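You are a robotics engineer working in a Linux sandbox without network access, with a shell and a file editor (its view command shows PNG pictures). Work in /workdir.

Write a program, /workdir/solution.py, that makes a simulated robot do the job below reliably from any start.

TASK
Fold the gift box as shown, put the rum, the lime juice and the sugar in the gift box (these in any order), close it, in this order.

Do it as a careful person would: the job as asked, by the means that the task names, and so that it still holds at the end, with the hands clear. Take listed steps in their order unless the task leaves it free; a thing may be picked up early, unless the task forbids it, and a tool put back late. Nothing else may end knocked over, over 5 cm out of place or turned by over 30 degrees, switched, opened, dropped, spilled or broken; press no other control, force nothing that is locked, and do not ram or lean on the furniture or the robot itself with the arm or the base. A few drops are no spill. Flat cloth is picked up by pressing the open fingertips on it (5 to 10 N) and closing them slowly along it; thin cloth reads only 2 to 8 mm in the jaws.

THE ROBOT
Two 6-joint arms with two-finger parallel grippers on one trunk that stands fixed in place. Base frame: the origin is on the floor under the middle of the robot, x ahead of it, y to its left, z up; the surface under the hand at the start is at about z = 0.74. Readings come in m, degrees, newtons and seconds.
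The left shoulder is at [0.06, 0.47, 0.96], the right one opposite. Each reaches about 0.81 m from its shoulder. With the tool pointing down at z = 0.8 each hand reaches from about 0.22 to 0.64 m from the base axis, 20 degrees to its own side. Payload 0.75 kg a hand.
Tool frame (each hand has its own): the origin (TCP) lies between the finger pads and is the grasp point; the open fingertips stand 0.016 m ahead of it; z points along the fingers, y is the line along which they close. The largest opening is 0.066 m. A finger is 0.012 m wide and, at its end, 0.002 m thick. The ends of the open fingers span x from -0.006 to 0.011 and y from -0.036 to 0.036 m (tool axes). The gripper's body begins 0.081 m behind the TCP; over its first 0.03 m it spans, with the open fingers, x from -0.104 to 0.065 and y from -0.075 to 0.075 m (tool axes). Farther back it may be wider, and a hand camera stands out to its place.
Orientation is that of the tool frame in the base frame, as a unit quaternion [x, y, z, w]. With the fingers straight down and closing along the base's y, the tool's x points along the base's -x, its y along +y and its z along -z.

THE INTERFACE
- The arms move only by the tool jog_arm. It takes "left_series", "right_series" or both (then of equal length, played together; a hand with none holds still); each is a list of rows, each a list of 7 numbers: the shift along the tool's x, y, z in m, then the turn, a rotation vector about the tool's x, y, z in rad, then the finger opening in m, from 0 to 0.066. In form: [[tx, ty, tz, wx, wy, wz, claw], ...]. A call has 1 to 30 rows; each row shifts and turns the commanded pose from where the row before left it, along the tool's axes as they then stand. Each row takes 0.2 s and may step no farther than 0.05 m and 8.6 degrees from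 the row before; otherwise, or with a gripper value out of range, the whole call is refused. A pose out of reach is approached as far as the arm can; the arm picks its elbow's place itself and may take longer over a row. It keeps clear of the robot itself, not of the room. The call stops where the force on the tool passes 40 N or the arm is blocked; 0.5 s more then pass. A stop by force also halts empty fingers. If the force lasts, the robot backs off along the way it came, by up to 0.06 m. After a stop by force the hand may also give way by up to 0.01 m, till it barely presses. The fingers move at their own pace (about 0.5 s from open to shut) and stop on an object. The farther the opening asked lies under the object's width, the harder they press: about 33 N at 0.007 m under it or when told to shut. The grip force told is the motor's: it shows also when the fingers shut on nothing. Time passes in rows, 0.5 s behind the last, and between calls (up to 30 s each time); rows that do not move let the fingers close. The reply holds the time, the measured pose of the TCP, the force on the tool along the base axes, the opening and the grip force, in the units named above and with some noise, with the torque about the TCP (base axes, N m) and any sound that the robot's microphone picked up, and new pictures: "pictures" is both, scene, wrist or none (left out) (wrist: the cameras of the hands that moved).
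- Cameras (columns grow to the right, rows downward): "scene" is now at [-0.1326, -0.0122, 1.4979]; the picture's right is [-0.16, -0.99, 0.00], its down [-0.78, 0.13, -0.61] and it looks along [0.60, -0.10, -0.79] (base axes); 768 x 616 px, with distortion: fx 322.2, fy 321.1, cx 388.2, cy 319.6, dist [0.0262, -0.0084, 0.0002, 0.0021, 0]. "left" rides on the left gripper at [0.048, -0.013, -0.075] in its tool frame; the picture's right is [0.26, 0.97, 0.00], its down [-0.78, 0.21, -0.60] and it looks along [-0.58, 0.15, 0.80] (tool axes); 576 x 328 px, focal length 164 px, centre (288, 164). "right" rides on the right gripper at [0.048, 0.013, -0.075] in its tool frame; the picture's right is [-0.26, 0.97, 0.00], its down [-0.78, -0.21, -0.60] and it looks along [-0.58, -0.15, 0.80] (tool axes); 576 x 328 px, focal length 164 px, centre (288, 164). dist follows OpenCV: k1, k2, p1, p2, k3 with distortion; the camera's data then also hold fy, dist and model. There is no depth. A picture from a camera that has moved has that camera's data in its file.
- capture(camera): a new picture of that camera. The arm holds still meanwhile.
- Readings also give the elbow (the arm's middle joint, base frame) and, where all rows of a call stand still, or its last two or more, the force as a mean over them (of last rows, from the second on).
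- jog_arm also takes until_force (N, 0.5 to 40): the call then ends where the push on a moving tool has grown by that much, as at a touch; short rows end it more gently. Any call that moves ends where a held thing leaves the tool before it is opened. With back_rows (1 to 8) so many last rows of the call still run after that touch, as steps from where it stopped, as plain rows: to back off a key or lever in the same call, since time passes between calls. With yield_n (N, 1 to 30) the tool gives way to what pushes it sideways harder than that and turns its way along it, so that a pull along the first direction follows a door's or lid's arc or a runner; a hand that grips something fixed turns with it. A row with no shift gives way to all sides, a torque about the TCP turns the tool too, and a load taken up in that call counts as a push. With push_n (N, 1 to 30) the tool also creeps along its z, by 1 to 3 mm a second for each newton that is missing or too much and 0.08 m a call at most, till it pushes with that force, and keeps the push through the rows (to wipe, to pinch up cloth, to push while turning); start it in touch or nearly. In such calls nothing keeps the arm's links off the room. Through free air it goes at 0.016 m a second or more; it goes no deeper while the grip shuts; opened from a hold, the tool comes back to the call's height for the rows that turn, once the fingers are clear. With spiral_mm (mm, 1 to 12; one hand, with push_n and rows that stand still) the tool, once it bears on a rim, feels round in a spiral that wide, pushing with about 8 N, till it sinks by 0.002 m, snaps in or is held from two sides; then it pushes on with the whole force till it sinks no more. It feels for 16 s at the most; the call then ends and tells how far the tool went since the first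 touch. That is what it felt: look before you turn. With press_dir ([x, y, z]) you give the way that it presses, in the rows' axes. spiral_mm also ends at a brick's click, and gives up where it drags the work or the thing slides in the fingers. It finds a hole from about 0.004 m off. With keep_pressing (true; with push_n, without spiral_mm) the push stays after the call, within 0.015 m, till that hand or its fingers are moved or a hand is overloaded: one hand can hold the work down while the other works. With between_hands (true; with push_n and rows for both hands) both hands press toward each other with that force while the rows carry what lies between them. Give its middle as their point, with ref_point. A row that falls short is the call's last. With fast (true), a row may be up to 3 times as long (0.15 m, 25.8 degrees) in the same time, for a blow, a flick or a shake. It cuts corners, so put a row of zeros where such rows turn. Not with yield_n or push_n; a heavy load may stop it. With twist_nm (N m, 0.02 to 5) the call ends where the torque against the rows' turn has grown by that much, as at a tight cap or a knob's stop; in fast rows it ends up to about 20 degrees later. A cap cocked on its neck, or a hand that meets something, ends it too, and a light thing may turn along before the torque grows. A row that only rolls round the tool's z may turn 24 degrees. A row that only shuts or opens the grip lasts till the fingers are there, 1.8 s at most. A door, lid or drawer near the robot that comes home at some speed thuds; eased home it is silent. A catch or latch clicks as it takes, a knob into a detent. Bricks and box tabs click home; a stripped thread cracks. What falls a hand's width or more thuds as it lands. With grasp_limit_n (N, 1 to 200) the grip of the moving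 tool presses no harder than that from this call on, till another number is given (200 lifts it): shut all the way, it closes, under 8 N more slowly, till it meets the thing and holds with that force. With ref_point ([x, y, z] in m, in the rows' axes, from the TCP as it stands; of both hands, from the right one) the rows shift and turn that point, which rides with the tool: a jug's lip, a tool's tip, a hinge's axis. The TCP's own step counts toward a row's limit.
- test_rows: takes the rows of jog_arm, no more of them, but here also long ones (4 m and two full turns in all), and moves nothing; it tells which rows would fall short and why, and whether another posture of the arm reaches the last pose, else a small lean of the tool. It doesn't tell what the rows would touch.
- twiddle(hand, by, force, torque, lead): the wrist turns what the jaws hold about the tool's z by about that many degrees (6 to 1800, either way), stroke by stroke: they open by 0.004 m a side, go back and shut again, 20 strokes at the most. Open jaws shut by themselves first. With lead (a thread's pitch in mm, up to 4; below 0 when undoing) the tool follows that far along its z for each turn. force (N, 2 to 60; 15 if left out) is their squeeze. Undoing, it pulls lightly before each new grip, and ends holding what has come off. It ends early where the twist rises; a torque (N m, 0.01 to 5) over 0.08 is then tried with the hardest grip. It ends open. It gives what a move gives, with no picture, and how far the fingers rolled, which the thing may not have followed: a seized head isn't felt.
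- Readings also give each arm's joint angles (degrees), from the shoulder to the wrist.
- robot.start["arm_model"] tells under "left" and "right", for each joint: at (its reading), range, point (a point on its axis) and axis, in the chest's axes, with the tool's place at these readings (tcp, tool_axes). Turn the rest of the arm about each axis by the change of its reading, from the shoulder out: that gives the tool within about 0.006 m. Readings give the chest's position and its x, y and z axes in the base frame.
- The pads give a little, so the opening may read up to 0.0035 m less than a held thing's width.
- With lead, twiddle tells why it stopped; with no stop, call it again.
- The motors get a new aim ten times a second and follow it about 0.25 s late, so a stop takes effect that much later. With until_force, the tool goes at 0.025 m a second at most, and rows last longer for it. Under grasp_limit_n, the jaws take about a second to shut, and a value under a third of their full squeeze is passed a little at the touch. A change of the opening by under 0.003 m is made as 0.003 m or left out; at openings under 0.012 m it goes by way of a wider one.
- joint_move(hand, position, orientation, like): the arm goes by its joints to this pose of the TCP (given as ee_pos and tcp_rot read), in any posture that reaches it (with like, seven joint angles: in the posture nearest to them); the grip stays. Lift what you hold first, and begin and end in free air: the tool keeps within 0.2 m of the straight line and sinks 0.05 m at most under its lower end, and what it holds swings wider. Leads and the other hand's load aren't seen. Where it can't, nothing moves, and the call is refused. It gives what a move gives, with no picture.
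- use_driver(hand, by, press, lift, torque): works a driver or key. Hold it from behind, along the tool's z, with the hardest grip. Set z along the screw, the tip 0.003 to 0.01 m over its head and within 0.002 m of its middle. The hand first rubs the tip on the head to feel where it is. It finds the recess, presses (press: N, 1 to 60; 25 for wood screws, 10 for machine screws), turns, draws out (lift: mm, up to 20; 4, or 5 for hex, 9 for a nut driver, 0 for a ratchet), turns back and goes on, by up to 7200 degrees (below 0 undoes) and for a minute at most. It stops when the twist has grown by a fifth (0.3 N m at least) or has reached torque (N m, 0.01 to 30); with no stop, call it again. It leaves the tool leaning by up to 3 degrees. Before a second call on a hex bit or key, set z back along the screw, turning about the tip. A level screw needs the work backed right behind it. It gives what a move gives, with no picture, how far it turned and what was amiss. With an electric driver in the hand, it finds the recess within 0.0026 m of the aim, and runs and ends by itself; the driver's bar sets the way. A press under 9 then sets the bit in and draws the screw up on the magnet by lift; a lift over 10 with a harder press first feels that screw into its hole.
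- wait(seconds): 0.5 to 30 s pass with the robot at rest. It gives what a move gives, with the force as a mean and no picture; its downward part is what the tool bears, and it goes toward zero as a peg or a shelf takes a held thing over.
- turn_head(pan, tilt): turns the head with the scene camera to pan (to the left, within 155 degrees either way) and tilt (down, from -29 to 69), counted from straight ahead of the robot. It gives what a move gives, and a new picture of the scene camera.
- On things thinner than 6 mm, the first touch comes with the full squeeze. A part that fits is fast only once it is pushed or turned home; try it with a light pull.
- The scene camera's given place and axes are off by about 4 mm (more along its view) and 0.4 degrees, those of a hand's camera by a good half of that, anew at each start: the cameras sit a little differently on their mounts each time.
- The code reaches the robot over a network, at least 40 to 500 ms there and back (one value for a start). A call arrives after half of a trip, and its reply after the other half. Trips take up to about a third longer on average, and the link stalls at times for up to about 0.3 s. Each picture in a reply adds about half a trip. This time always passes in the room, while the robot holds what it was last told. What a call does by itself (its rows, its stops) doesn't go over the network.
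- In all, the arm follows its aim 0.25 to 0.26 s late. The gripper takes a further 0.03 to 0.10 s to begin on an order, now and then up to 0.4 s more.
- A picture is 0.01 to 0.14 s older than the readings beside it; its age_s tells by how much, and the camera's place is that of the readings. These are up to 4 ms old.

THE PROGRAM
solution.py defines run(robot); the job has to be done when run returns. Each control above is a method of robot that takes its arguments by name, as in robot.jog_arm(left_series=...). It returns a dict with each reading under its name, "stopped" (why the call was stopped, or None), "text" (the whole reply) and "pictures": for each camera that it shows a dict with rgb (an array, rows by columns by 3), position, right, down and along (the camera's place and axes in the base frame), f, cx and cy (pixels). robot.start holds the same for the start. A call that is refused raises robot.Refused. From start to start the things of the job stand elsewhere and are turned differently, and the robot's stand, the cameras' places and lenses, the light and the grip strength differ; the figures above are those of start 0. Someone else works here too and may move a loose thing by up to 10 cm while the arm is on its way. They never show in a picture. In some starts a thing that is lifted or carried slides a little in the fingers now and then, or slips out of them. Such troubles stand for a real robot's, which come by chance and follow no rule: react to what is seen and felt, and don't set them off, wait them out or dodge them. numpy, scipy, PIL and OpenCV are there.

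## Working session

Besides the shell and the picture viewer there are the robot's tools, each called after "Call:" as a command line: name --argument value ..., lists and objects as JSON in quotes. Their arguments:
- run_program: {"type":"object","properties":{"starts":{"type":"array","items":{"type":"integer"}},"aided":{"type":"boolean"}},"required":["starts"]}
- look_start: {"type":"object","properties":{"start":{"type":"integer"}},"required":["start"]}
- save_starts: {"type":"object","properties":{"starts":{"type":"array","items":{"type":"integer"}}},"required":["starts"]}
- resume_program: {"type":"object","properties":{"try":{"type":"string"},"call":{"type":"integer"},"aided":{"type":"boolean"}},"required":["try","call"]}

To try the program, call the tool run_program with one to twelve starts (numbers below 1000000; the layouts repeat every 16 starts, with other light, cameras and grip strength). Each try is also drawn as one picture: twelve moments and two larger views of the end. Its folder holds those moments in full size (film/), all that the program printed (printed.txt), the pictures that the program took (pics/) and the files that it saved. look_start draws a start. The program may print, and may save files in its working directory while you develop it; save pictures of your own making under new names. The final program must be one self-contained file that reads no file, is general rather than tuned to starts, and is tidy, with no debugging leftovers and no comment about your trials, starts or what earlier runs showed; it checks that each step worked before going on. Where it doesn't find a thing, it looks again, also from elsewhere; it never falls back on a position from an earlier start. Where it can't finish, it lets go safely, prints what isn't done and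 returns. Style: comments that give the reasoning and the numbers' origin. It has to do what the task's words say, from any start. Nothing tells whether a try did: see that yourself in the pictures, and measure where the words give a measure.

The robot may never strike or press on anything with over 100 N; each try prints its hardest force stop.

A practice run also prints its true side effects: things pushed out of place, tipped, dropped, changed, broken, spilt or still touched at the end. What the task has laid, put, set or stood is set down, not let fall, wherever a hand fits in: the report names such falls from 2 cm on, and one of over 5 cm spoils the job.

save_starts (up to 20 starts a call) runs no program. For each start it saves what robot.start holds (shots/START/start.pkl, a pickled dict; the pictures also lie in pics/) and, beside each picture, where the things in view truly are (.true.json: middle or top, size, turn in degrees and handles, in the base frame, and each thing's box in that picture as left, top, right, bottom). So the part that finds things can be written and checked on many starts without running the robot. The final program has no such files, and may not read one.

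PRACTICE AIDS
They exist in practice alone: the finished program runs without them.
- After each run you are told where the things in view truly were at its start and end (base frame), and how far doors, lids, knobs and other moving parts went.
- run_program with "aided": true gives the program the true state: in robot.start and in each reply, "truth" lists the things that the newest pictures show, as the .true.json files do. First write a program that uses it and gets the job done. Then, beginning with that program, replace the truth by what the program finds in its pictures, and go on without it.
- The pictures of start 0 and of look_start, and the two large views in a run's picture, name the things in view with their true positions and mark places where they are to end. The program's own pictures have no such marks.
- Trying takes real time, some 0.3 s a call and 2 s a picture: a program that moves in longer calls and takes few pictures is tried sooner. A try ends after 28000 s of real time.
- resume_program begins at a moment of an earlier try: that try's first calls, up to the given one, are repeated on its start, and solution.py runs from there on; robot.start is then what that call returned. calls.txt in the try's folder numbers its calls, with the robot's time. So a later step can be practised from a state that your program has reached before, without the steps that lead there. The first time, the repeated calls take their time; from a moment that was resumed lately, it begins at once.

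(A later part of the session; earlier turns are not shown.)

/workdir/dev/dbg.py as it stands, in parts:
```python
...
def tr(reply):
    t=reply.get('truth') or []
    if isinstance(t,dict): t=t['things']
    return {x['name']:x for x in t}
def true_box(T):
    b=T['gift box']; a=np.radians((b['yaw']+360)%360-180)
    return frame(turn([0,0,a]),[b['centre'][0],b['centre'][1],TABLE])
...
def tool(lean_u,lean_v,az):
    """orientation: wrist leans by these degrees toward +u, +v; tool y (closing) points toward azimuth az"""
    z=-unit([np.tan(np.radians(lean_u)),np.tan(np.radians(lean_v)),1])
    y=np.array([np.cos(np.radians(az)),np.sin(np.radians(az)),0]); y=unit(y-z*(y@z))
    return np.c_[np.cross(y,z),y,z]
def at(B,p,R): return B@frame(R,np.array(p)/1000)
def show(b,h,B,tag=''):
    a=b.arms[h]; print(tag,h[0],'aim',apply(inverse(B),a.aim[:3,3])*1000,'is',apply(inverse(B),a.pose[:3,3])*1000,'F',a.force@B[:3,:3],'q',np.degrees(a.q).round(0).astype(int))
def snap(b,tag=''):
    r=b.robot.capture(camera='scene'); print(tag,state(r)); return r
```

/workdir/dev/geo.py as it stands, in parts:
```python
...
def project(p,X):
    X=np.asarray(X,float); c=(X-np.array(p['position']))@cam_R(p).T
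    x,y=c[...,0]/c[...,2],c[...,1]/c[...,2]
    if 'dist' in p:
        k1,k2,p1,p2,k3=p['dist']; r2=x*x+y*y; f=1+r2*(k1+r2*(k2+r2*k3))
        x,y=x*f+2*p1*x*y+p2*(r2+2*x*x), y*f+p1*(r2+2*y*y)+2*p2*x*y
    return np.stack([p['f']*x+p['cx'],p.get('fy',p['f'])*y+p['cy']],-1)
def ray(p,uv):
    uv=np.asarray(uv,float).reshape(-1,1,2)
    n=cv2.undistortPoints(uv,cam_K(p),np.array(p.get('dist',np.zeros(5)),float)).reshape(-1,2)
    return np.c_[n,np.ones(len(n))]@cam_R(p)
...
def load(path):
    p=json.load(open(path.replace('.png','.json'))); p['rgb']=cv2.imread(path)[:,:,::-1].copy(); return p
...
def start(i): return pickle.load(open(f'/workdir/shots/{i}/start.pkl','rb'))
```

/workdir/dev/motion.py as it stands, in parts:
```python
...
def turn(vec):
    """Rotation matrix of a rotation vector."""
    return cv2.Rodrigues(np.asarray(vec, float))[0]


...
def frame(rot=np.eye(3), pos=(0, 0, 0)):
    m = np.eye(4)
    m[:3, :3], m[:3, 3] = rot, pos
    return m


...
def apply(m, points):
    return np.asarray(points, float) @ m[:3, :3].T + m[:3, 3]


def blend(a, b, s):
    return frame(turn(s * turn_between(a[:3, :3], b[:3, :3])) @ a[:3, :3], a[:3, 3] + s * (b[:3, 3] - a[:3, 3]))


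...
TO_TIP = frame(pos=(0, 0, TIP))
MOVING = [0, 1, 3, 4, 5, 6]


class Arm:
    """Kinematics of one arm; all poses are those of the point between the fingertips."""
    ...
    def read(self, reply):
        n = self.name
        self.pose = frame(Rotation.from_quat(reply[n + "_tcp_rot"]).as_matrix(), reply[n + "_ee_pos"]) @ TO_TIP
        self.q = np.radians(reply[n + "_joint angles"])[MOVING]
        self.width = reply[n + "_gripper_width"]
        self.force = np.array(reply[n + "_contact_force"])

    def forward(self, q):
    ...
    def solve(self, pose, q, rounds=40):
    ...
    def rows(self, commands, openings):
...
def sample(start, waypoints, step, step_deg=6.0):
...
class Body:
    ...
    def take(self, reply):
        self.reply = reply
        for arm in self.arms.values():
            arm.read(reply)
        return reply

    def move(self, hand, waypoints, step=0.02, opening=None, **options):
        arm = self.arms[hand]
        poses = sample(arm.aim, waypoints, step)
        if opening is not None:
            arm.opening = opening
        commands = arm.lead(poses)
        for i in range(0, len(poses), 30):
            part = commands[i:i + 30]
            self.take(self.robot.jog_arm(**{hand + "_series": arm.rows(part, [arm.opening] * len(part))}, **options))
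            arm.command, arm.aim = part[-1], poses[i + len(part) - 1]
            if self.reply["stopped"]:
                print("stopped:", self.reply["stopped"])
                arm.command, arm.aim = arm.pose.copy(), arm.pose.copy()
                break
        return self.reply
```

View /tmp/a.png

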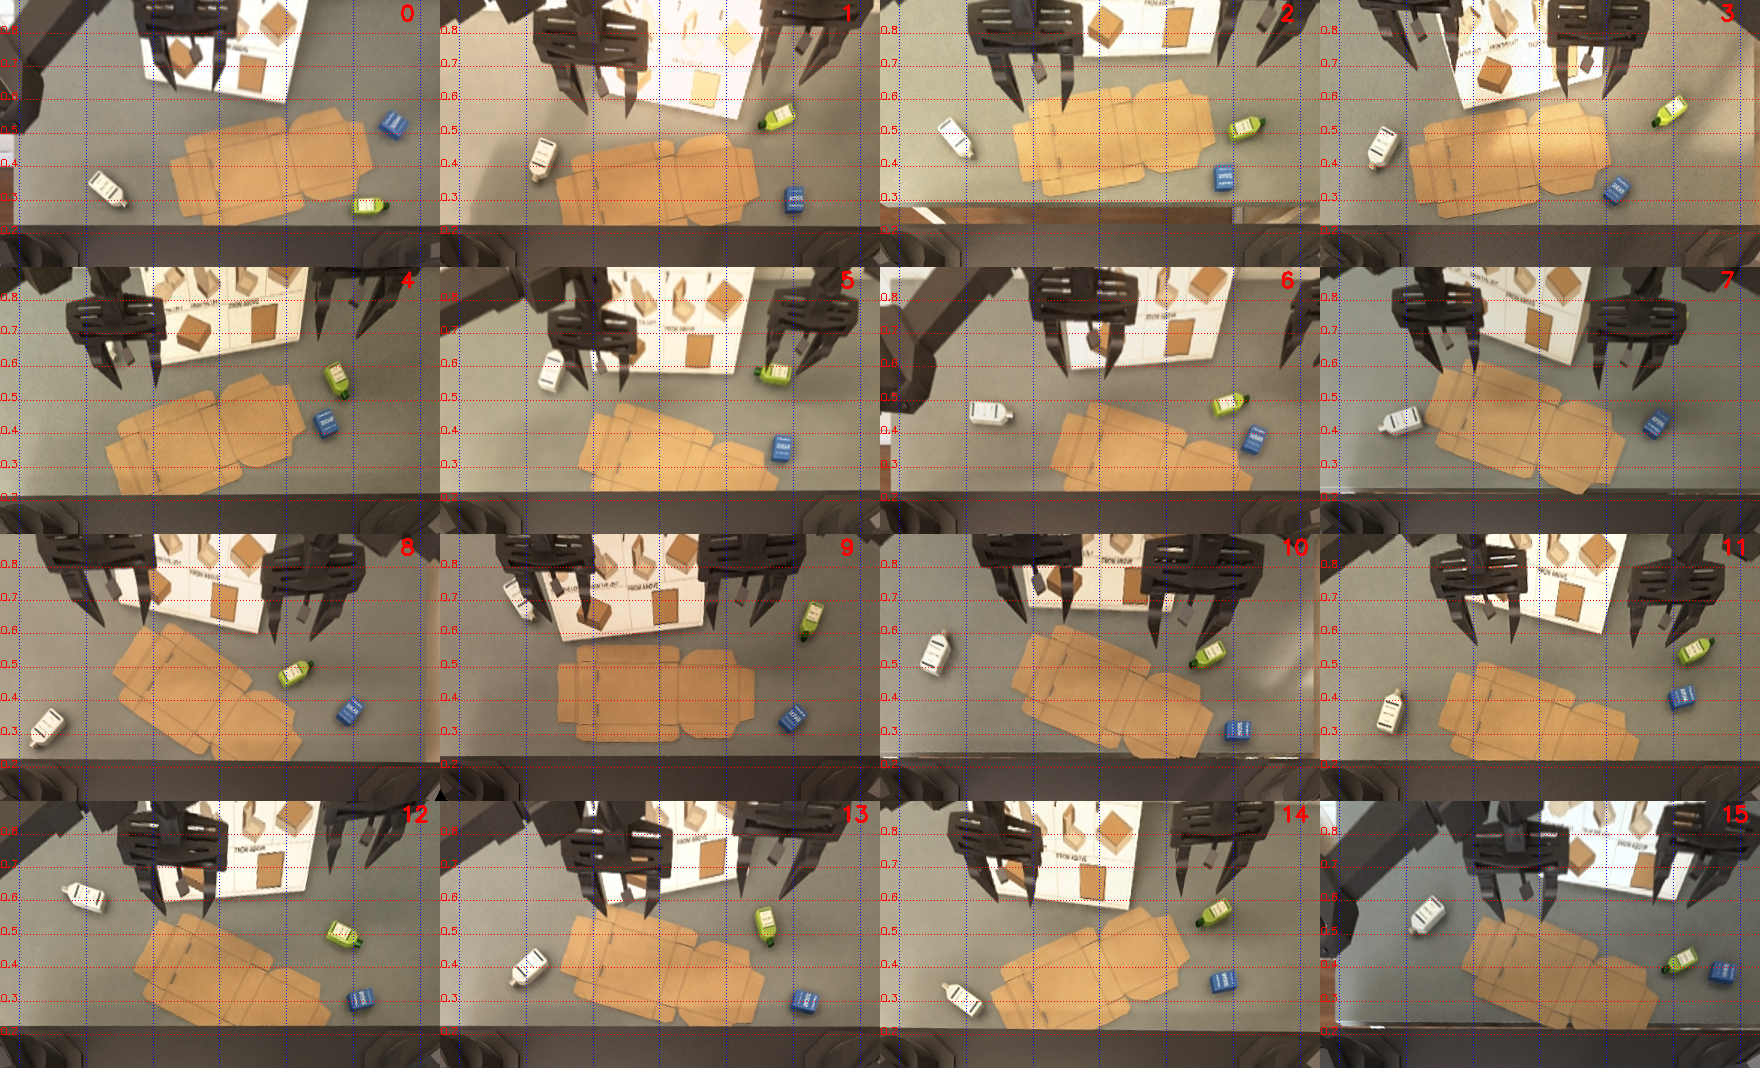

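```bash
cd /workdir; python3 - <<'E'
s=open('dev/motion.py').read()
s=s.replace('''            if self.reply["stopped"]:
                print("stopped:", self.reply["stopped"])''','''            short = [v for k, v in self.reply.items() if "out of reach" in k]
            if self.reply["stopped"] or short:
                print("stopped:", self.reply["stopped"], short)''')
open('dev/motion.py','w').write(s)
E
cat dev/motion.py dev/dbg.py > solution.py; cat >> solution.py <<'E'
import pickle
def run(robot):
    b=Body(robot); B=true_box(tr(robot.start)); log=[]
    a=b.arms['right']
    for k,(p,R) in enumerate([([0,-420,0],tool(0,0,100)),([110,-330+0,0],tool(-15,-25,170)),([-120,-380,0],tool(20,20,130))]):
        p=np.array(p,float); 
        if k==1: p=np.array([60,-420,0.])
        b.move('right',[at(B,p+[0,0,100],R),at(B,p+[0,0,15],R)],opening=0)
        b.move('right',[at(B,p+[0,0,-3],R)],0.004)
        for d in ([0,0,-10],[0,0,-20],[-8,-3,-25],[-16,-6,-30],[-16,4,-30],[-16,-16,-30],[-16,-6,-30],[-6,-6,-30],[-16,-6,-20],[0,0,-3]):
            c=at(B,p+d,R); cs=sample(a.command,[c],0.004)+[c]*3
            r=b.take(robot.jog_arm(right_series=a.rows(cs,[0]*len(cs)))); a.command=a.aim=c
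            log.append((k,c,a.pose.copy(),a.q.copy(),a.force.copy(),r['right_wrist_torque']))
        b.move('right',[at(B,p+[0,0,100],R)])
    pickle.dump((robot.start['arm_model'],log),open('log.pkl','wb'))
    RH=tool(-5,-20,170); 
    b.move('right',[at(B,[20,-60,120],RH),at(B,[20,-60,20],RH)],opening=0)
    b.move('right',[at(B,[20,-60,5],RH),at(B,[20-9,-60-12,-15],RH)],0.005); show(b,'right',B); snap(b)
    RL=tool(-5,10,0)
    b.move('left',[at(B,[-160,40,120],RL),at(B,[-160,40,15],RL)],opening=0); show(b,'left',B)
    b.move('left',[at(B,[-160,40,-2],RL)],0.005); show(b,'left',B)
    b.move('left',[at(B,[-150,40,-2],RL)],0.003,pictures='wrist'); show(b,'left',B)
    b.move('left',[at(B,[-138,40,-2],RL)],0.003,pictures='wrist'); show(b,'left',B)
    def arc(t,r): return [-91.5-r*np.cos(np.radians(t)),40,1.5+r*np.sin(np.radians(t))]
    for t0,t1 in ((0,15),(15,30),(30,60),(60,90)):
        b.move('left',[at(B,arc(t,45),RL) for t in np.arange(t0,t1+1,5)],0.004,pictures='wrist'); show(b,'left',B); snap(b)
    for t in (50,100,50,120,50):
        b.move('left',[at(B,arc(t,40 if t>60 else 55),RL)],0.008); show(b,'left',B); snap(b)
    b.move('left',[at(B,[-160,40,120],RL)]); snap(b)
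    robot.wait(seconds=20); snap(b)
E
```

```text
(no output)
```

Call:
run_program --starts '[9]' --aided true

```text
start 9: the program ran to its end; ended at 140 s after 68 calls; force stops 1, the hardest at 44 N; side effects: none; picture: runs/007_start9/film.png
truly, at the start (base frame, m): gift box middle [0.406, 0.096, 0.741], turned 180.0 degrees; rum middle [0.667, 0.404, 0.751], turned 123.0 degrees; gift box inside top [0.405, 0.094, 0.743], turned 180.0 degrees; lime juice middle [0.609, -0.444, 0.75], turned 69.0 degrees; sugar middle [0.325, -0.393, 0.751], turned -136.0 degrees; gift box front wall middle [0.406, 0.219, 0.741], turned to -0.0 degrees (shut 90.0, open 0.0); gift box wall top middle [0.407, 0.249, 0.741], turned to -0.0 degrees (shut 90.0, open 0.0); gift box right front ear middle [0.288, 0.219, 0.741], turned to -0.0 degrees (shut 90.0, open 0.0); gift box inner wall middle [0.407, 0.278, 0.741], turned to -0.0 degrees (shut 90.0, open 0.0); gift box right side middle [0.287, 0.097, 0.741], turned to 0.0 degrees (shut 90.0, open 0.0); gift box left front ear middle [0.524, 0.217, 0.741], turned to -0.0 degrees (shut 90.0, open 0.0); gift box right lid wing middle [0.296, -0.148, 0.741], turned to 0.0 degrees (shut 90.0, open 0.0); gift box left side middle [0.524, 0.095, 0.741], turned to 0.0 degrees (shut 90.0, open 0.0); gift box lid middle [0.404, -0.145, 0.741], turned to 0.0 degrees (shut 90.0, open 0.0); gift box right back ear middle [0.287, -0.026, 0.741], turned to 0.0 degrees (shut 90.0, open 0.0); gift box back wall middle [0.405, -0.027, 0.741], turned to -0.0 degrees (shut 90.0, open 0.0)
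truly, at the end (base frame, m): gift box middle [0.404, 0.093, 0.741], turned 179.0 degrees; rum middle [0.667, 0.404, 0.751], turned 123.0 degrees; lime juice middle [0.609, -0.444, 0.75], turned 69.0 degrees; sugar middle [0.325, -0.393, 0.751], turned -136.0 degrees; gift box back wall middle [0.403, -0.031, 0.741], turned to 0.0 degrees (shut 90.0, open 0.0); gift box left back ear middle [0.521, -0.031, 0.742], turned to 0.0 degrees (shut 90.0, open 0.0); gift box left side middle [0.522, 0.092, 0.742], turned to 0.0 degrees (shut 90.0, open 0.0); gift box right back ear middle [0.285, -0.029, 0.742], turned to 0.0 degrees (shut 90.0, open 0.0); gift box right side middle [0.286, 0.094, 0.742], turned to 0.0 degrees (shut 90.0, open 0.0); gift box right front ear middle [0.287, 0.216, 0.742], turned to -0.0 degrees (shut 90.0, open 0.0); gift box lid middle [0.402, -0.149, 0.741], turned to -0.0 degrees (shut 90.0, open 0.0); gift box left lid wing middle [0.51, -0.153, 0.741], turned to 0.0 degrees (shut 90.0, open 0.0); gift box front wall middle [0.405, 0.216, 0.742], turned to 0.0 degrees (shut 90.0, open 0.0); gift box right lid wing middle [0.294, -0.151, 0.742], turned to 0.0 degrees (shut 90.0, open 0.0); gift box left front ear middle [0.523, 0.214, 0.742], turned to -0.0 degrees (shut 90.0, open 0.0); gift box wall top middle [0.406, 0.246, 0.742], turned to -0.0 degrees (shut 90.0, open 0.0)
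truly, parts that move: gift box front wall turns from 90 (shut) to 0 (open) degrees: -0 at the start, -0 to -0 on the way, 0 at the end; gift box wall top turns from 90 (shut) to 0 (open) degrees: -0 at the start, -0 to -0 on the way, -0 at the end; gift box right front ear turns from 90 (shut) to 0 (open) degrees: -0 at the start, -0 to -0 on the way, -0 at the end; gift box inner wall turns from 90 (shut) to 0 (open) degrees: -0 at the start, -0 to -0 on the way, -0 at the end; gift box right side turns from 90 (shut) to 0 (open) degrees: 0 at the start, 0 to 0 on the way, 0 at the end; gift box left front ear turns from 90 (shut) to 0 (open) degrees: -0 at the start, -0 to -0 on the way, -0 at the end; gift box right lid wing turns from 90 (shut) to 0 (open) degrees: 0 at the start, 0 to 0 on the way, 0 at the end; gift box left side turns from 90 (shut) to 0 (open) degrees: 0 at the start, 0 to 0 on the way, 0 at the end
13  43 -36]
 box [0.405, 0.094, 0.741] 180.0 t0 
stopped: None ["row 22 (row 22: the arm would meet the robot's body; short by 0.004 m and 0.0 degrees)"]
 l aim [-160.1   38.9   19. ] is [-160.1   38.9   19. ] F [ 1.1 -3.6  3.7] q [ 61  22 123   1  24 -30]
stopped: None ["row 1 (row 1: the arm would meet the robot's body; short by 0.013 m and 1.0 degrees)"]
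 l aim [-160.3   39.2   18.1] is [-160.3   39.2   18.1] F [ 0.5 -2.8  4.9] q [ 61  22 123   1  24 -30]
stopped: None ["row 1 (row 1: the arm would meet the robot's body; short by 0.007 m and 0.0 degrees)"]
 l aim [-160.4   39.5   17.9] is [-160.4   39.5   17.9] F [ 1.  -1.6  3.7] q [ 61  22 123   1  24 -30]
stopped: None ["row 1 (row 1: the arm would meet the robot's body; short by 0.008 m and 0.0 degrees)"]
 l aim [-160.6   40.1   17.6] is [-160.6   40.1   17.6] F [ 0.8 -2.3  3.5] q [ 61  22 123   1  24 -30]
stopped: None ["row 1 (row 1: the arm would meet the robot's body; short by 0.008 m and 0.0 degrees)"]
 l aim [-160.7   40.2   17.4] is [-160.7   40.2   17.4] F [-0.1 -0.6  4.8] q [ 61  22 123   1  24 -30]
 box [0.404, 0.093, 0.741] 179.0 t0 
stopped: None ["row 1 (row 1: the arm would meet the robot's body; short by 0.006 m and 1.0 degrees)"]
 l aim [-160.9   40.5   17.1] is [-160.9   40.5   17.1] F [-0.7 -1.8  3.6] q [ 61  22 123   1  24 -30]
 box [0.404, 0.093, 0.741] 179.0 t0 
stopped: None ["row 1 (row 1: the arm would meet the robot's body; short by 0.006 m and 1.0 degrees)"]
 l aim [-161.    40.4   16.9] is [-161.    40.4   16.9] F [ 0.6 -1.   4.1] q [ 61  22 123   1  24 -30]
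 box [0.404, 0.093, 0.741] 179.0 t0 
 l aim [-91.5  40.   46.5] is [-95.3  43.2  39.8] F [-6.6  7.8  1.9] q [ 52  23 114   5  33 -42]
 box [0.404, 0.093, 0.741] 179.0 t0 
 l aim [-126.9   40.    43.6] is [-129.3   42.9   37.8] F [ 6.4 -8.2 -5.1] q [ 56  21 119   2  30 -35]
 box [0.404, 0.093, 0.741] 179.0 t0 
 l aim [-84.6  40.   40.9] is [-88.2  43.8  34.8] F [-7.1  7.1  2.7] q [ 51  25 113   4  33 -42]
 box [0.404, 0.093, 0.741] 179.0 t0 
 l aim [-126.9   40.    43.6] is [-129.3   43.1   37.9] F [ 6.8 -8.3 -5.3] q [ 56  21 119   3  30 -36]
 box [0.404, 0.093, 0.741] 179.0 t0 
 l aim [-71.5  40.   36.1] is [-75.2  43.7  30.2] F [-7.   7.7  2.4] q [ 49  26 111   5  33 -44]
 box [0.404, 0.093, 0.741] 179.0 t0 
 l aim [-126.9   40.    43.6] is [-129.1   43.6   38.5] F [ 6.7 -8.1 -5.8] q [ 56  21 119   3  30 -36]
 box [0.404, 0.093, 0.741] 179.0 t0 
 box [0.404, 0.093, 0.741] 179.0 t0 
 box [0.404, 0.093, 0.741] 179.0 t0
```

```bash
cd /workdir; head -5 runs/007_start9/printed.txt | cut -c1-200; cat > dev/an1.py <<'E'
import pickle
exec(open('/workdir/dev/motion.py').read())
am,log=pickle.load(open('runs/007_start9/log.pkl','rb'))
st=pickle.load(open('shots/9/start.pkl','rb'))
A=Arm('right',st)
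np.set_printoptions(linewidth=220,formatter={'float':lambda x:'%6.2f'%x})
for k,c,p,q,F,M in log:
    qm=A.solve(p,q)[0]; qc=A.solve(c,q)[0]; J=A.forward(qm)[1]
    print(k,(p[:3,3]*1000).round(1),'e',np.degrees(qc-qm),'F',F,'JF',-J[:3].T@F)
E
python3 dev/an1.py
cat dev/motion.py dev/dbg.py > solution.py; cat >> solution.py <<'E'
import pickle
def run(robot):
    b=Body(robot); a=b.arms['left']; log=[]
    rng=np.random.default_rng(0)
    b.move('right',[frame(tool(0,0,90),[0.35,-0.6,1.0])])
    b.move('left',[frame(tool(0,0,90),[0.36,0.15,0.98])],opening=0)
    def test(p,R):
        e=frame(R,p); up=frame(R,[p[0],p[1],0.98])
        cs=sample(a.command,[up],0.05,20)[:]; n0=len(cs); cs+=[blend(up,e,s) for s in np.linspace(0.25,1,30-n0)]
        r=robot.test_rows(left_series=a.rows(cs,[0]*len(cs))); log.append((cs,r['text'])); return cs,r['text']
    import re
    for az in (90,0,180):
        for x in (0.16,0.18,0.2,0.22,0.24,0.26,0.28):
            cs,t=test([x,0.12,0.70],tool(0,0,az)); m=re.search(r'\(row (\d+): (.*?);',t)
            print(az,x,(round(cs[int(m.group(1))-1][2,3],3),m.group(2)) if m else t[:40])
    for i in range(250):
        test([rng.uniform(0.18,0.34),rng.uniform(-0.1,0.3),0.73],tool(rng.uniform(-35,15),rng.uniform(-15,45),rng.uniform(-60,200)))
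    pickle.dump(log,open('log.pkl','wb'))
E
```

```text
 r aim [ 11. -72. -15.] is [ 12.3 -70.2   7.5] F [11.1 14.  -0.8] q [ 51  53  65  13  43 -36]
 box [0.405, 0.094, 0.741] 180.0 t0 
stopped: None ["row 22 (row 22: the arm would meet the robot's body; short by 0.004 m and 0.0 degrees)"]
 l aim [-160.1   38.9   19. ] is [-160.1   38.9   19. ] F [ 1.1 -3.6  3.7] q [ 61  22 123   1  24 -30]
stopped: None ["row 1 (row 1: the arm would meet the robot's body; short by 0.013 m and 1.0 degrees)"]
0 [404.40 -322.70 739.50] e [  0.08   1.57  -0.25  -1.03  -1.36   0.89] F [-13.10  -7.80  25.80] JF [  0.76   6.34  -2.26   0.27  -3.26  -0.00]
0 [404.40 -321.70 739.90] e [ -0.08   3.22  -0.40  -0.97  -2.76   0.68] F [ -0.30   1.50   2.70] JF [ -0.56   1.08   0.63  -0.20   0.06   0.00]
0 [404.40 -321.80 740.00] e [ -0.03   3.66   0.47  -0.96  -2.87   0.73] F [  9.90   3.90   7.50] JF [  0.12   5.15   6.23   0.01   2.33   0.00]
0 [403.30 -322.70 740.40] e [  0.01   4.47   0.70  -0.78  -2.38   0.63] F [ 16.10   6.60   8.90] JF [  0.11   7.15   9.64  -0.01   3.84   0.00]
0 [402.40 -321.80 740.30] e [  1.14   4.88  -0.29  -0.34  -1.87   1.41] F [  4.90  -6.90  11.40] JF [  3.09   4.64   2.91   0.96   0.51  -0.00]
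0 [400.90 -325.60 740.00] e [ -0.98   4.40   0.82  -1.52  -2.45   0.50] F [ 12.10  12.90  10.30] JF [ -2.65   7.36   9.31  -0.90   3.54   0.00]
0 [400.80 -325.80 740.10] e [  0.36   4.83  -0.16  -1.02  -1.86   1.20] F [  4.00   0.10   9.50] JF [  0.54   4.34   3.45   0.15   0.91   0.00]
0 [400.80 -325.30 739.80] e [ -0.30   5.05  -0.91  -0.99  -2.89   0.50] F [-11.50  -2.30  17.10] JF [ -0.88   3.80  -2.21  -0.28  -2.41  -0.00]
0 [395.30 -327.60 740.10] e [  0.32   2.97   0.49  -1.04  -2.67   1.16] F [ 11.90   3.30   0.80] JF [  0.59   2.99   5.79   0.16   2.65   0.00]
0 [398.50 -326.10 748.90] e [  0.20   2.22  -0.83  -0.95  -2.52   1.04] F [ -3.00  -1.30  -5.70] JF [  0.01  -2.79  -2.50   0.02  -0.68  -0.00]
1 [467.20 -322.90 753.80] e [  0.14   3.78  -0.44   4.85  -1.84  -5.71] F [  0.00  -0.70   3.80] JF [  0.29   1.59   0.82  -0.13   0.00  -0.00]
1 [466.80 -321.40 745.60] e [  0.16   4.03  -0.72   4.26  -2.09  -5.08] F [ -1.60  -2.10   7.00] JF [  0.62   2.57   0.71  -0.09  -0.15   0.00]
1 [466.80 -321.40 745.60] e [ -0.00   4.25   0.23   4.47  -2.06  -5.66] F [  7.40   1.50   9.40] JF [  0.49   5.61   5.44  -0.96   0.42  -0.00]
1 [465.10 -321.80 745.90] e [ -0.23   4.78   0.76   4.71  -1.85  -6.18] F [ 15.60   5.30   7.20] JF [  0.17   6.52   8.82  -1.56   0.77  -0.00]
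1 [465.40 -321.90 745.60] e [  1.07   5.03   0.28   5.42  -1.68  -6.13] F [  6.20  -6.30  14.50] JF [  3.47   7.24   5.52  -0.74   1.25  -0.00]
1 [461.90 -324.40 745.70] e [ -1.30   4.83   0.52   3.78  -1.89  -5.67] F [ 10.60  12.10   9.90] JF [ -3.32   6.77   7.62  -1.64  -1.19  -0.00]
1 [462.10 -324.50 745.60] e [  0.21   4.98   0.19   4.57  -2.17  -5.51] F [  4.20   1.00  14.80] JF [  0.21   7.13   5.16  -0.95  -0.33  -0.00]
1 [462.90 -324.70 745.40] e [  0.01   5.63  -1.31   3.96  -2.15  -4.99] F [-19.60  -4.10  26.20] JF [ -1.20   6.71  -3.16   0.39  -3.07   0.00]
1 [458.10 -325.40 745.50] e [  0.10   3.52   0.46   4.43  -1.97  -5.47] F [ 13.80   2.80   1.00] JF [  0.88   3.43   6.51  -1.09   1.36  -0.00]
1 [459.40 -324.50 748.90] e [  0.26   2.38  -1.09   3.14  -1.64  -3.76] F [ -4.60  -0.60  -2.70] JF [ -0.43  -2.11  -2.66   0.43  -0.57   0.00]
2 [288.30 -282.10 753.30] e [  0.04   3.83  -0.43  -0.08  -2.48   0.37] F [ -0.30   0.80   3.20] JF [ -0.24   1.01   0.41  -0.14  -0.25   0.00]
2 [287.40 -282.80 743.60] e [  0.04   3.99  -0.77  -0.12  -2.43   0.43] F [ -1.70  -1.30   3.20] JF [ -0.02   0.48  -0.67  -0.02  -0.72  -0.00]
2 [288.20 -282.20 742.40] e [  0.47   4.47   0.24   0.17  -2.68   0.57] F [ 10.00   6.50  17.20] JF [  0.39   7.66   6.62   0.45   0.72  -0.00]
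2 [288.10 -282.40 742.30] e [  0.80   5.39   0.75   0.64  -2.71   0.46] F [ 17.70   7.50  24.70] JF [  1.61  11.28  10.22   1.33   1.43  -0.00]
2 [287.90 -281.80 742.40] e [  1.54   5.79  -0.51   1.70  -2.23   0.20] F [  7.60 -10.00  21.60] JF [  3.71   6.19   1.47   2.44  -2.15  -0.00]
2 [287.60 -282.80 742.00] e [ -0.32   5.62   1.03  -0.05  -1.95   0.13] F [ 18.80  18.60  20.30] JF [ -0.71  11.74  13.56  -0.06   3.59   0.00]
2 [286.10 -282.90 742.10] e [  0.69   6.06  -0.39   0.57  -1.45   0.54] F [  7.00  -0.80  17.70] JF [  1.49   6.23   3.66   1.06  -0.57  -0.00]
2 [286.20 -282.70 742.10] e [ -0.18   5.73  -0.73  -0.22  -2.45   0.26] F [ -4.50  -1.40  23.60] JF [ -0.53   5.99   0.08  -0.28  -2.96  -0.00]
2 [280.50 -284.40 742.30] e [  0.43   3.65   0.56   0.18  -2.19   0.49] F [ 14.10   8.20   5.20] JF [  0.81   4.98   7.48   0.69   2.63   0.00]
2 [281.30 -285.80 753.10] e [ -0.16   2.65  -0.93  -0.31  -2.30   0.04] F [ -4.90  -2.90  -2.80] JF [ -0.26  -1.97  -2.64  -0.24  -0.78  -0.00]
```

Call:
run_program --starts '[9]' --aided true

```text
start 9: the program ran to its end; ended at 48 s after 273 calls; force stops 0; side effects: none; picture: runs/008_start9/film.png
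truly, at the start (base frame, m): gift box middle [0.406, 0.096, 0.741], turned 180.0 degrees; rum middle [0.667, 0.404, 0.751], turned 123.0 degrees; gift box inside top [0.405, 0.094, 0.743], turned 180.0 degrees; lime juice middle [0.609, -0.444, 0.75], turned 69.0 degrees; sugar middle [0.325, -0.393, 0.751], turned -136.0 degrees; gift box front wall middle [0.406, 0.219, 0.741], turned to -0.0 degrees (shut 90.0, open 0.0); gift box wall top middle [0.407, 0.249, 0.741], turned to -0.0 degrees (shut 90.0, open 0.0); gift box right front ear middle [0.288, 0.219, 0.741], turned to -0.0 degrees (shut 90.0, open 0.0); gift box inner wall middle [0.407, 0.278, 0.741], turned to -0.0 degrees (shut 90.0, open 0.0); gift box right side middle [0.287, 0.097, 0.741], turned to 0.0 degrees (shut 90.0, open 0.0); gift box left front ear middle [0.524, 0.217, 0.741], turned to -0.0 degrees (shut 90.0, open 0.0); gift box right lid wing middle [0.296, -0.148, 0.741], turned to 0.0 degrees (shut 90.0, open 0.0); gift box left side middle [0.524, 0.095, 0.741], turned to 0.0 degrees (shut 90.0, open 0.0); gift box lid middle [0.404, -0.145, 0.741], turned to 0.0 degrees (shut 90.0, open 0.0); gift box right back ear middle [0.287, -0.026, 0.741], turned to 0.0 degrees (shut 90.0, open 0.0); gift box back wall middle [0.405, -0.027, 0.741], turned to -0.0 degrees (shut 90.0, open 0.0)
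truly, at the end (base frame, m): gift box middle [0.406, 0.096, 0.741], turned 180.0 degrees; rum middle [0.667, 0.404, 0.751], turned 123.0 degrees; gift box inside top [0.405, 0.094, 0.743], turned 180.0 degrees; lime juice middle [0.609, -0.444, 0.75], turned 69.0 degrees; sugar middle [0.325, -0.393, 0.751], turned -136.0 degrees; gift box front wall middle [0.406, 0.219, 0.741], turned to -0.0 degrees (shut 90.0, open 0.0); gift box right side middle [0.287, 0.097, 0.741], turned to 0.0 degrees (shut 90.0, open 0.0); gift box right front ear middle [0.288, 0.219, 0.741], turned to -0.0 degrees (shut 90.0, open 0.0); gift box wall top middle [0.407, 0.249, 0.741], turned to -0.0 degrees (shut 90.0, open 0.0); gift box inner wall middle [0.407, 0.278, 0.741], turned to -0.0 degrees (shut 90.0, open 0.0); gift box left side middle [0.524, 0.095, 0.741], turned to 0.0 degrees (shut 90.0, open 0.0); gift box left front ear middle [0.524, 0.217, 0.741], turned to -0.0 degrees (shut 90.0, open 0.0); gift box back wall middle [0.405, -0.027, 0.741], turned to -0.0 degrees (shut 90.0, open 0.0); gift box right back ear middle [0.287, -0.026, 0.741], turned to 0.0 degrees (shut 90.0, open 0.0); gift box left back ear middle [0.523, -0.028, 0.741], turned to 0.0 degrees (shut 90.0, open 0.0); leaflet middle [0.68, 0.092, 0.873], turned -84.0 degrees
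truly, parts that move: gift box front wall turns from 90 (shut) to 0 (open) degrees: -0 at the start, -0 to -0 on the way, -0 at the end; gift box wall top turns from 90 (shut) to 0 (open) degrees: -0 at the start, -0 to -0 on the way, -0 at the end; gift box right front ear turns from 90 (shut) to 0 (open) degrees: -0 at the start, -0 to -0 on the way, -0 at the end; gift box inner wall turns from 90 (shut) to 0 (open) degrees: -0 at the start, -0 to -0 on the way, -0 at the end; gift box right side turns from 90 (shut) to 0 (open) degrees: 0 at the start, 0 to 0 on the way, 0 at the end; gift box left front ear turns from 90 (shut) to 0 (open) degrees: -0 at the start, -0 to -0 on the way, -0 at the end; gift box right lid wing turns from 90 (shut) to 0 (open) degrees: 0 at the start, 0 to 0 on the way, 0 at the end; gift box left side turns from 90 (shut) to 0 (open) degrees: 0 at the start, 0 to 0 on the way, 0 at the end
90 0.16 (np.float64(0.822), "the arm would meet the robot's body")
90 0.18 (np.float64(0.826), "the arm would meet the robot's body")
90 0.2 (np.float64(0.759), "the arm would meet the robot's body")
90 0.22 (np.float64(0.74), "the arm would meet the robot's body")
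90 0.24 every row is in reach
90 0.26 every row is in reach
90 0.28 every row is in reach
0 0.16 (np.float64(0.822), "the arm would meet the robot's body")
0 0.18 (np.float64(0.814), "the arm would meet the robot's body")
0 0.2 (np.float64(0.761), "the arm would meet the robot's body")
0 0.22 (np.float64(0.735), "the arm would meet the robot's body")
0 0.24 (np.float64(0.735), "the arm would meet the robot's body")
0 0.26 every row is in reach
0 0.28 every row is in reach
180 0.16 (np.float64(0.822), "the arm would meet the robot's body")
180 0.18 (np.float64(0.814), "the arm would meet the robot's body")
180 0.2 (np.float64(0.752), "the arm would meet the robot's body")
180 0.22 (np.float64(0.735), "the arm would meet the robot's body")
180 0.24 (np.float64(0.735), "the arm would meet the robot's body")
180 0.26 every row is in reach
180 0.28 every row is in reach
```

```bash
cd /workdir/dev; python3 - <<'E'
from geo import *
from PIL import Image
np.set_printoptions(precision=1,suppress=True)
st=start(0); p=dict(st['pictures']['left'])
R=Rot.from_quat(st['left_tcp_rot']).as_matrix(); P=np.array(st['left_ee_pos'])
q=dict(p); q['position']=R.T@(p['position']-P)
for k in('right','down','along'): q[k]=R.T@p[k]
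print(q['position']*1000, [q[k]*100 for k in('right','down','along')])
def hit(X,Y,y):
    d=ray(q,[[575.5-X/3,327.5-Y/3]])[0]; return (q['position']+d*(y-q['position'][1])/d[1])*1000
for n,(X,Y),y in [('A tip near',(706,555),.033),('A tip far',(724,517),.033),('A far base',(630,70),.033),('A far top',(590,35),.033),('A near knee',(470,380),.033),('A near bulge',(243,240),.033),('A near b2',(275,160),.033),
  ('B tip near',(1035,638),-.033),('B tip far',(1037,590),-.033),('B far base',(1300,120),-.033),('B knee',(1280,548),-.033),('B bulge',(1630,380),-.033)]:
    print(n,hit(X,Y,y))
# inner faces drawn on their planes
out=[]
for y in(.033,-.033):
    s=6.;x,z=np.meshgrid(np.arange(-50,50,1/s),np.arange(-90,25,1/s))
    m=project(q,np.stack([x/1000,np.full(x.shape,y),z/1000],-1)).astype(np.float32)
    im=cv2.remap(p['rgb'],m[...,0],m[...,1],cv2.INTER_CUBIC); im=(255*(im/255.)**0.5).astype(np.uint8)
    for k in range(-40,50,10): c=int((k+50)*s); im[::3,c]=(255,0,0); cv2.putText(im,str(k),(c,12),0,0.4,(255,0,0))
    for k in range(-80,25,10): c=int((k+90)*s); im[c,::3]=(255,0,0); cv2.putText(im,str(k),(0,c),0,0.4,(255,0,0))
    out.append(im)
Image.fromarray(np.hstack(out)).save('/tmp/a.png')
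E
```

```text
[ 46.8 -13.  -74.8] [array([25.7, 96.7, -0.1]), array([-77.6,  20.5, -59.6]), array([-57.6,  15.4,  80.3])]
A tip near [ 5.2 33.  18.5]
A tip far [-4.4 33.  17.8]
A far base [-18.6  33.  -57.6]
A far top [-13.5  33.  -61.7]
A near knee [ 20.9  33.  -43.1]
A near bulge [ 26.6  33.  -59.3]
A near b2 [ 21.6  33.  -62. ]
B tip near [ 11.7 -33.    4.8]
B tip far [  2.6 -33.    5.4]
B far base [ -3.6 -33.  -61.9]
B knee [ 26.4 -33.  -49.5]
B bulge [ 29.2 -33.  -64.5]
```

View /tmp/a.png

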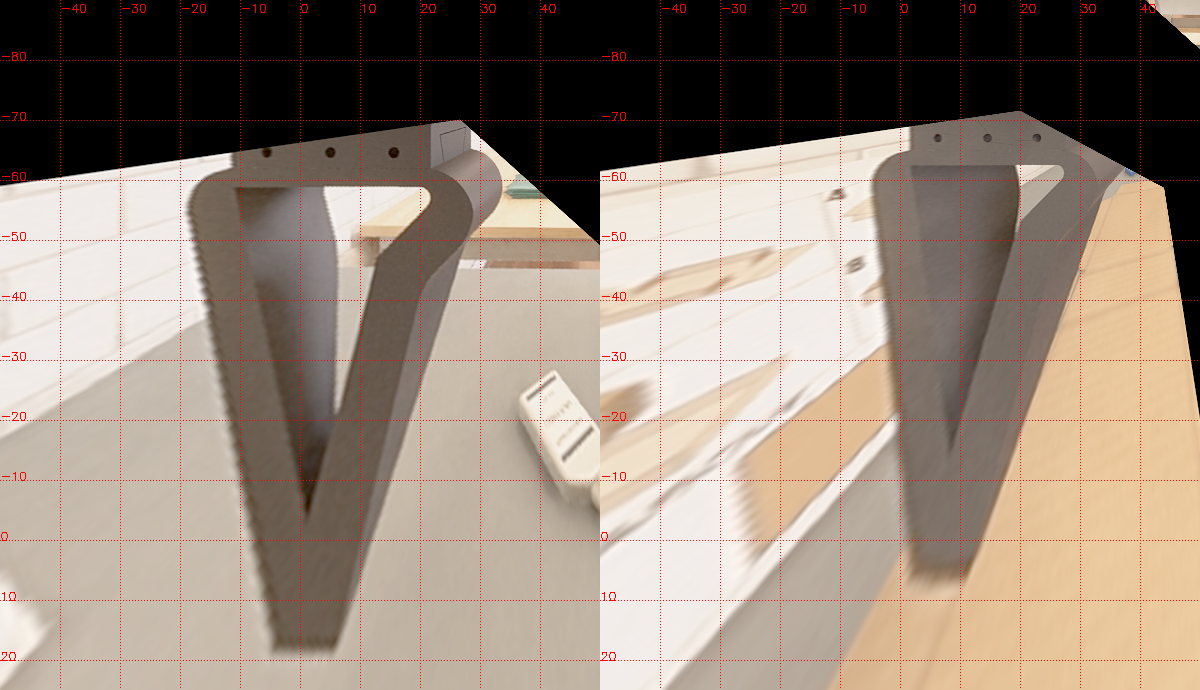

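```bash
cd /workdir; python3 - <<'E'
s=open('dev/motion.py').read()
s+='''
    def press(self, hand, force, rows=5):
        """Lean on what the tip touches with this force (base axes), without dragging it."""
        arm = self.arms[hand]
        q = arm.solve(arm.pose, arm.q)[0]
        jac = arm.forward(q)[1]
        torque = jac[:3].T @ np.asarray(force, float)
        ahead = torque / STIFFNESS + np.clip(3 * torque / STIFFNESS, *arm.band)
        twist = jac @ ahead
        goal = frame(turn(twist[3:]) @ arm.pose[:3, :3], arm.pose[:3, 3] + twist[:3])
        part = [blend(arm.command, goal, (i + 1) / rows) for i in range(rows)]
        arm.aim = arm.pose.copy()
        self.take(self.robot.jog_arm(**{hand + "_series": arm.rows(part, [arm.opening] * rows)}))
        arm.command = goal
        if self.reply["stopped"]:
            print("stopped", self.reply["stopped"])
'''
s=s.replace("MOVING = [0, 1, 3, 4, 5, 6]","MOVING = [0, 1, 3, 4, 5, 6]\nSTIFFNESS = np.array([155.0, 155, 155, 80, 80, 80])")
open('dev/motion.py','w').write(s)
E
cat dev/motion.py dev/dbg.py > solution.py; cat >> solution.py <<'E'
def run(robot):
    b=Body(robot); B=true_box(tr(robot.start))
    RH=tool(-10,-30,170); 
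    b.move('right',[at(B,[0,-80,120],RH),at(B,[0,-80,20],RH)],opening=0)
    b.move('right',[at(B,[0,-80,3],RH)],0.005); show(b,'right',B)
    b.press('right',[0,0,-10]); show(b,'right',B); snap(b)
    RL=tool(-5,5,90); V=65
    b.move('left',[at(B,[-163,V,120],RL),at(B,[-163,V,15],RL)],opening=0); show(b,'left',B)
    b.move('left',[at(B,[-163,V,-2],RL)],0.005,pictures='wrist'); show(b,'left',B)
    b.move('left',[at(B,[-153,V,-2],RL)],0.003); show(b,'left',B)
    b.move('left',[at(B,[-144,V,-2],RL)],0.003,pictures='wrist'); show(b,'left',B)
    def arc(t,r): return [-91.5-5-r*np.cos(np.radians(t)),V,0+r*np.sin(np.radians(t))]
    for t0,t1 in ((0,15),(15,30),(30,60),(60,90)):
        b.move('left',[at(B,arc(t,47),RL) for t in np.arange(t0,t1+1,5)],0.004,pictures='wrist'); show(b,'left',B); snap(b)
    for t in (40,100,50,120,50,140,50):
        b.move('left',[at(B,arc(t,40 if t>60 else 55),RL)],0.008); show(b,'left',B); snap(b)
    b.move('left',[at(B,[-160,V,120],RL)]); snap(b)
    robot.wait(seconds=20); snap(b)
E
```

```text
(no output)
```

Call:
run_program --starts '[9]' --aided true

```text
start 9: the program ran to its end; ended at 68 s after 34 calls; force stops 1, the hardest at 40 N; side effects: kit box is still touched; picture: runs/009_start9/film.png
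truly, at the start (base frame, m): gift box middle [0.406, 0.096, 0.741], turned 180.0 degrees; rum middle [0.667, 0.404, 0.751], turned 123.0 degrees; gift box inside top [0.405, 0.094, 0.743], turned 180.0 degrees; lime juice middle [0.609, -0.444, 0.75], turned 69.0 degrees; sugar middle [0.325, -0.393, 0.751], turned -136.0 degrees; gift box front wall middle [0.406, 0.219, 0.741], turned to -0.0 degrees (shut 90.0, open 0.0); gift box wall top middle [0.407, 0.249, 0.741], turned to -0.0 degrees (shut 90.0, open 0.0); gift box right front ear middle [0.288, 0.219, 0.741], turned to -0.0 degrees (shut 90.0, open 0.0); gift box inner wall middle [0.407, 0.278, 0.741], turned to -0.0 degrees (shut 90.0, open 0.0); gift box right side middle [0.287, 0.097, 0.741], turned to 0.0 degrees (shut 90.0, open 0.0); gift box left front ear middle [0.524, 0.217, 0.741], turned to -0.0 degrees (shut 90.0, open 0.0); gift box right lid wing middle [0.296, -0.148, 0.741], turned to 0.0 degrees (shut 90.0, open 0.0); gift box left side middle [0.524, 0.095, 0.741], turned to 0.0 degrees (shut 90.0, open 0.0); gift box lid middle [0.404, -0.145, 0.741], turned to 0.0 degrees (shut 90.0, open 0.0); gift box right back ear middle [0.287, -0.026, 0.741], turned to 0.0 degrees (shut 90.0, open 0.0); gift box back wall middle [0.405, -0.027, 0.741], turned to -0.0 degrees (shut 90.0, open 0.0)
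truly, at the end (base frame, m): gift box middle [0.41, 0.1, 0.741], turned 179.0 degrees; rum middle [0.667, 0.404, 0.751], turned 123.0 degrees; gift box inside top [0.41, 0.098, 0.743], turned 179.0 degrees; lime juice middle [0.609, -0.444, 0.75], turned 69.0 degrees; sugar middle [0.325, -0.393, 0.751], turned -136.0 degrees; gift box back wall middle [0.408, -0.024, 0.741], turned to 0.0 degrees (shut 90.0, open 0.0); gift box right back ear middle [0.29, -0.021, 0.742], turned to 0.1 degrees (shut 90.0, open 0.0); gift box left back ear middle [0.526, -0.025, 0.742], turned to 0.1 degrees (shut 90.0, open 0.0); gift box right side middle [0.292, 0.102, 0.742], turned to 0.0 degrees (shut 90.0, open 0.0); gift box left side middle [0.528, 0.097, 0.742], turned to 0.0 degrees (shut 90.0, open 0.0); gift box lid middle [0.405, -0.142, 0.741], turned to -0.0 degrees (shut 90.0, open 0.0); gift box right front ear middle [0.295, 0.225, 0.742], turned to 0.0 degrees (shut 90.0, open 0.0); gift box right lid wing middle [0.298, -0.143, 0.741], turned to 0.0 degrees (shut 90.0, open 0.0); gift box left lid wing middle [0.513, -0.147, 0.742], turned to 0.0 degrees (shut 90.0, open 0.0); gift box front wall middle [0.413, 0.223, 0.741], turned to -0.0 degrees (shut 90.0, open 0.0); gift box wall top middle [0.413, 0.253, 0.741], turned to -0.0 degrees (shut 90.0, open 0.0)
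truly, parts that move: gift box front wall turns from 90 (shut) to 0 (open) degrees: -0 at the start, -0 to -0 on the way, -0 at the end; gift box wall top turns from 90 (shut) to 0 (open) degrees: -0 at the start, -0 to -0 on the way, -0 at the end; gift box right front ear turns from 90 (shut) to 0 (open) degrees: -0 at the start, -0 to -0 on the way, 0 at the end; gift box inner wall turns from 90 (shut) to 0 (open) degrees: -0 at the start, -0 to -0 on the way, -0 at the end; gift box right side turns from 90 (shut) to 0 (open) degrees: 0 at the start, 0 to 0.1 on the way, 0 at the end; gift box left front ear turns from 90 (shut) to 0 (open) degrees: -0 at the start, -0 to -0 on the way, -0 at the end; gift box right lid wing turns from 90 (shut) to 0 (open) degrees: 0 at the start, 0 to 0 on the way, 0 at the end; gift box left side turns from 90 (shut) to 0 (open) degrees: 0 at the start, 0 to 0.1 on the way, 0 at the end
9] q [ 50  47  82  29  24 -52]
 r aim [  3.8 -78.    8.6] is [  4.2 -77.6   8.3] F [-0.8  0.7 20.2] q [ 50  47  82  28  24 -52]
 box [0.408, 0.099, 0.741] 180.0 t0 
 l aim [-163.   65.   15.] is [-162.6   65.    15. ] F [ 2.4 -2.4  3.5] q [ 61  22 124  -5  27  64]
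stopped: None ["row 2 (row 2: the arm would meet the robot's body; short by 0.004 m and 0.0 degrees)"]
 l aim [-162.8   65.    11.9] is [-162.8   65.    11.9] F [ 1.4 -1.7  3.5] q [ 61  22 124  -5  27  64]
stopped: None ["row 1 (row 1: the arm would meet the robot's body; short by 0.006 m and 0.0 degrees)"]
 l aim [-163.3   65.8    9.6] is [-163.3   65.8    9.6] F [0.2 0.9 4.5] q [ 61  22 124  -5  27  64]
stopped: stopped in row 7 (left hand): the force on the tool passed its limit at 40 N (the readings are from after the stop); the commanded pose is now the measured one []
 l aim [-160.6   66.1    2.2] is [-160.6   66.1    2.2] F [ 0.7 -1.3 -0.7] q [ 60  24 124  -3  27  61]
 l aim [-141.9   65.    12.2] is [-142.7   66.5   10.6] F [-2.4  1.2 -7.1] q [ 58  23 122  -4  28  60]
 box [0.41, 0.1, 0.741] 179.0 t0 
 l aim [-137.2   65.    23.5] is [-138.3   65.8   22.3] F [-1.9  2.  -7.1] q [ 57  22 121  -4  31  60]
 box [0.41, 0.1, 0.741] 179.0 t0 
 l aim [-120.    65.    40.7] is [-121.6   65.4   39.4] F [-1.7  1.7 -6.7] q [ 55  20 119  -2  34  56]
 box [0.41, 0.1, 0.741] 179.0 t0 
 l aim [-96.5  65.   47. ] is [-99.2  67.   44.4] F [-6.   7.9  2.2] q [ 52  21 116  -2  36  53]
 box [0.41, 0.1, 0.741] 179.0 t0 
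 l aim [-138.6   65.    35.4] is [-140.3   66.1   33.6] F [ 6.5 -8.7 -4.9] q [ 57  20 122  -3  32  60]
 box [0.41, 0.1, 0.741] 179.0 t0 
 l aim [-89.6  65.   39.4] is [-92.7  67.   37. ] F [-6.9  6.5  2.2] q [ 51  23 115  -1  36  52]
 box [0.41, 0.1, 0.741] 179.0 t0 
 l aim [-131.9   65.    42.1] is [-133.5   65.7   39.9] F [ 5.9 -8.4 -3.9] q [ 56  19 120  -3  34  58]
 box [0.41, 0.1, 0.741] 179.0 t0 
 l aim [-76.5  65.   34.6] is [-79.9  66.7  32.2] F [-7.1  7.3  1.3] q [ 49  25 113  -1  36  50]
 box [0.41, 0.1, 0.741] 179.0 t0 
 l aim [-131.9   65.    42.1] is [-133.8   65.3   41.4] F [ 5.5 -8.2 -4.6] q [ 56  19 120  -3  34  58]
 box [0.41, 0.1, 0.741] 179.0 t0 
 l aim [-65.9  65.   25.7] is [-69.6  66.2  23.8] F [-6.9  8.2  2.6] q [ 48  27 111   0  36  48]
 box [0.41, 0.1, 0.741] 179.0 t0 
 l aim [-131.9   65.    42.1] is [-134.3   65.8   41. ] F [ 6.9 -8.  -4.9] q [ 56  19 121  -3  34  59]
 box [0.41, 0.1, 0.741] 179.0 t0 
 box [0.41, 0.1, 0.741] 179.0 t0 
 box [0.41, 0.1, 0.741] 179.0 t0
```

```bash
cd /workdir; cat > dev/an2.py <<'E'
import pickle,re
from scipy.optimize import least_squares
exec(open('/workdir/dev/motion.py').read())
log=pickle.load(open('runs/008_start9/log.pkl','rb'))
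S=[];ok=[];other=0
for cs,t in log:
    if 'every row' in t: ok.append(cs[-1]); continue
    m=re.search(r'\(row (\d+): (.*?); short by ([\d.]+) m',t)
    if not m or 'body' not in m.group(2): other+=1; continue
    k=int(m.group(1))-1
    if k<2: continue
    d=cs[k][:3,3]-cs[k-1][:3,3]
    if abs(d[2])<1e-4 or np.hypot(*d[:2])>1e-3: other+=1; continue
    P=cs[k].copy(); P[2,3]+=float(m.group(3)); S.append(P)
print(len(S),len(ok),other)
def box(lo,hi,n=7): return np.array(np.meshgrid(*[np.linspace(a,b,n) for a,b in zip(lo,hi)])).reshape(3,-1).T
def parts(p):
    f=np.vstack([box([-5-14*s,-2-20*s,-75*s],[6+22*s,2+20*s,-75*s],2) for s in np.linspace(0,1,12)])
    return [f,box([-p[2],-p[3],-136],[p[4],p[3],-97],9),box([30,-13-p[6],-115],[p[5],-13+p[6],-p[7]],4),box([-104,-25,-150],[-50,25,-97],4),box([-33,-33,-240],[33,33,-136])]
def dist(P,p):
    out=[]
    for a in parts(p):
        X=apply(P,a/1000)*1000; d=np.c_[X[:,0]-p[0],X[:,2]-p[1]]
        out.append((np.linalg.norm(np.maximum(d,0),axis=1)+np.minimum(d.max(1),0)).min())
    return np.array(out)
p0=np.array([175,830,28,75,28,65,12,88.])
r=least_squares(lambda p:np.r_[[dist(P,p).min() for P in S],[min(0,dist(P,p).min()) for P in ok],(p-p0)*0.1],p0,loss='soft_l1',diff_step=0.01)
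print(r.x.round(1)); D=np.array([dist(P,r.x) for P in S]); 
for k in range(5): m=D.argmin(1)==k; print(k,m.sum(),np.sort(D.min(1)[m]).round(0)[::max(1,m.sum()//15)])
print(np.sort([dist(P,r.x).min() for P in ok])[:10].round(0))
E
python3 dev/an2.py
```

```text
105 111 55
[174.5 837.4  20.6  73.8  15.4  54.9  -9.7  97.4]
0 47 [-6. -6. -3. -2. -2. -2. -1. -1. -0. -0.  0.  1.  2.  3.  3.  9.]
1 37 [-2. -2. -2. -1. -1. -0. -0. -0.  0.  1.  2.  2.  2.  2.  2.  3.  3.  3.
  4.]
2 17 [-4. -3. -2. -1. -0. -0. -0. -0. -0.  0.  0.  1.  1.  1.  1.  1.  4.]
3 4 [-16.  -6.  -6.  -3.]
4 0 []
[-20.  -2.  -2.  -1.   0.   0.   1.   4.   4.   5.]
```

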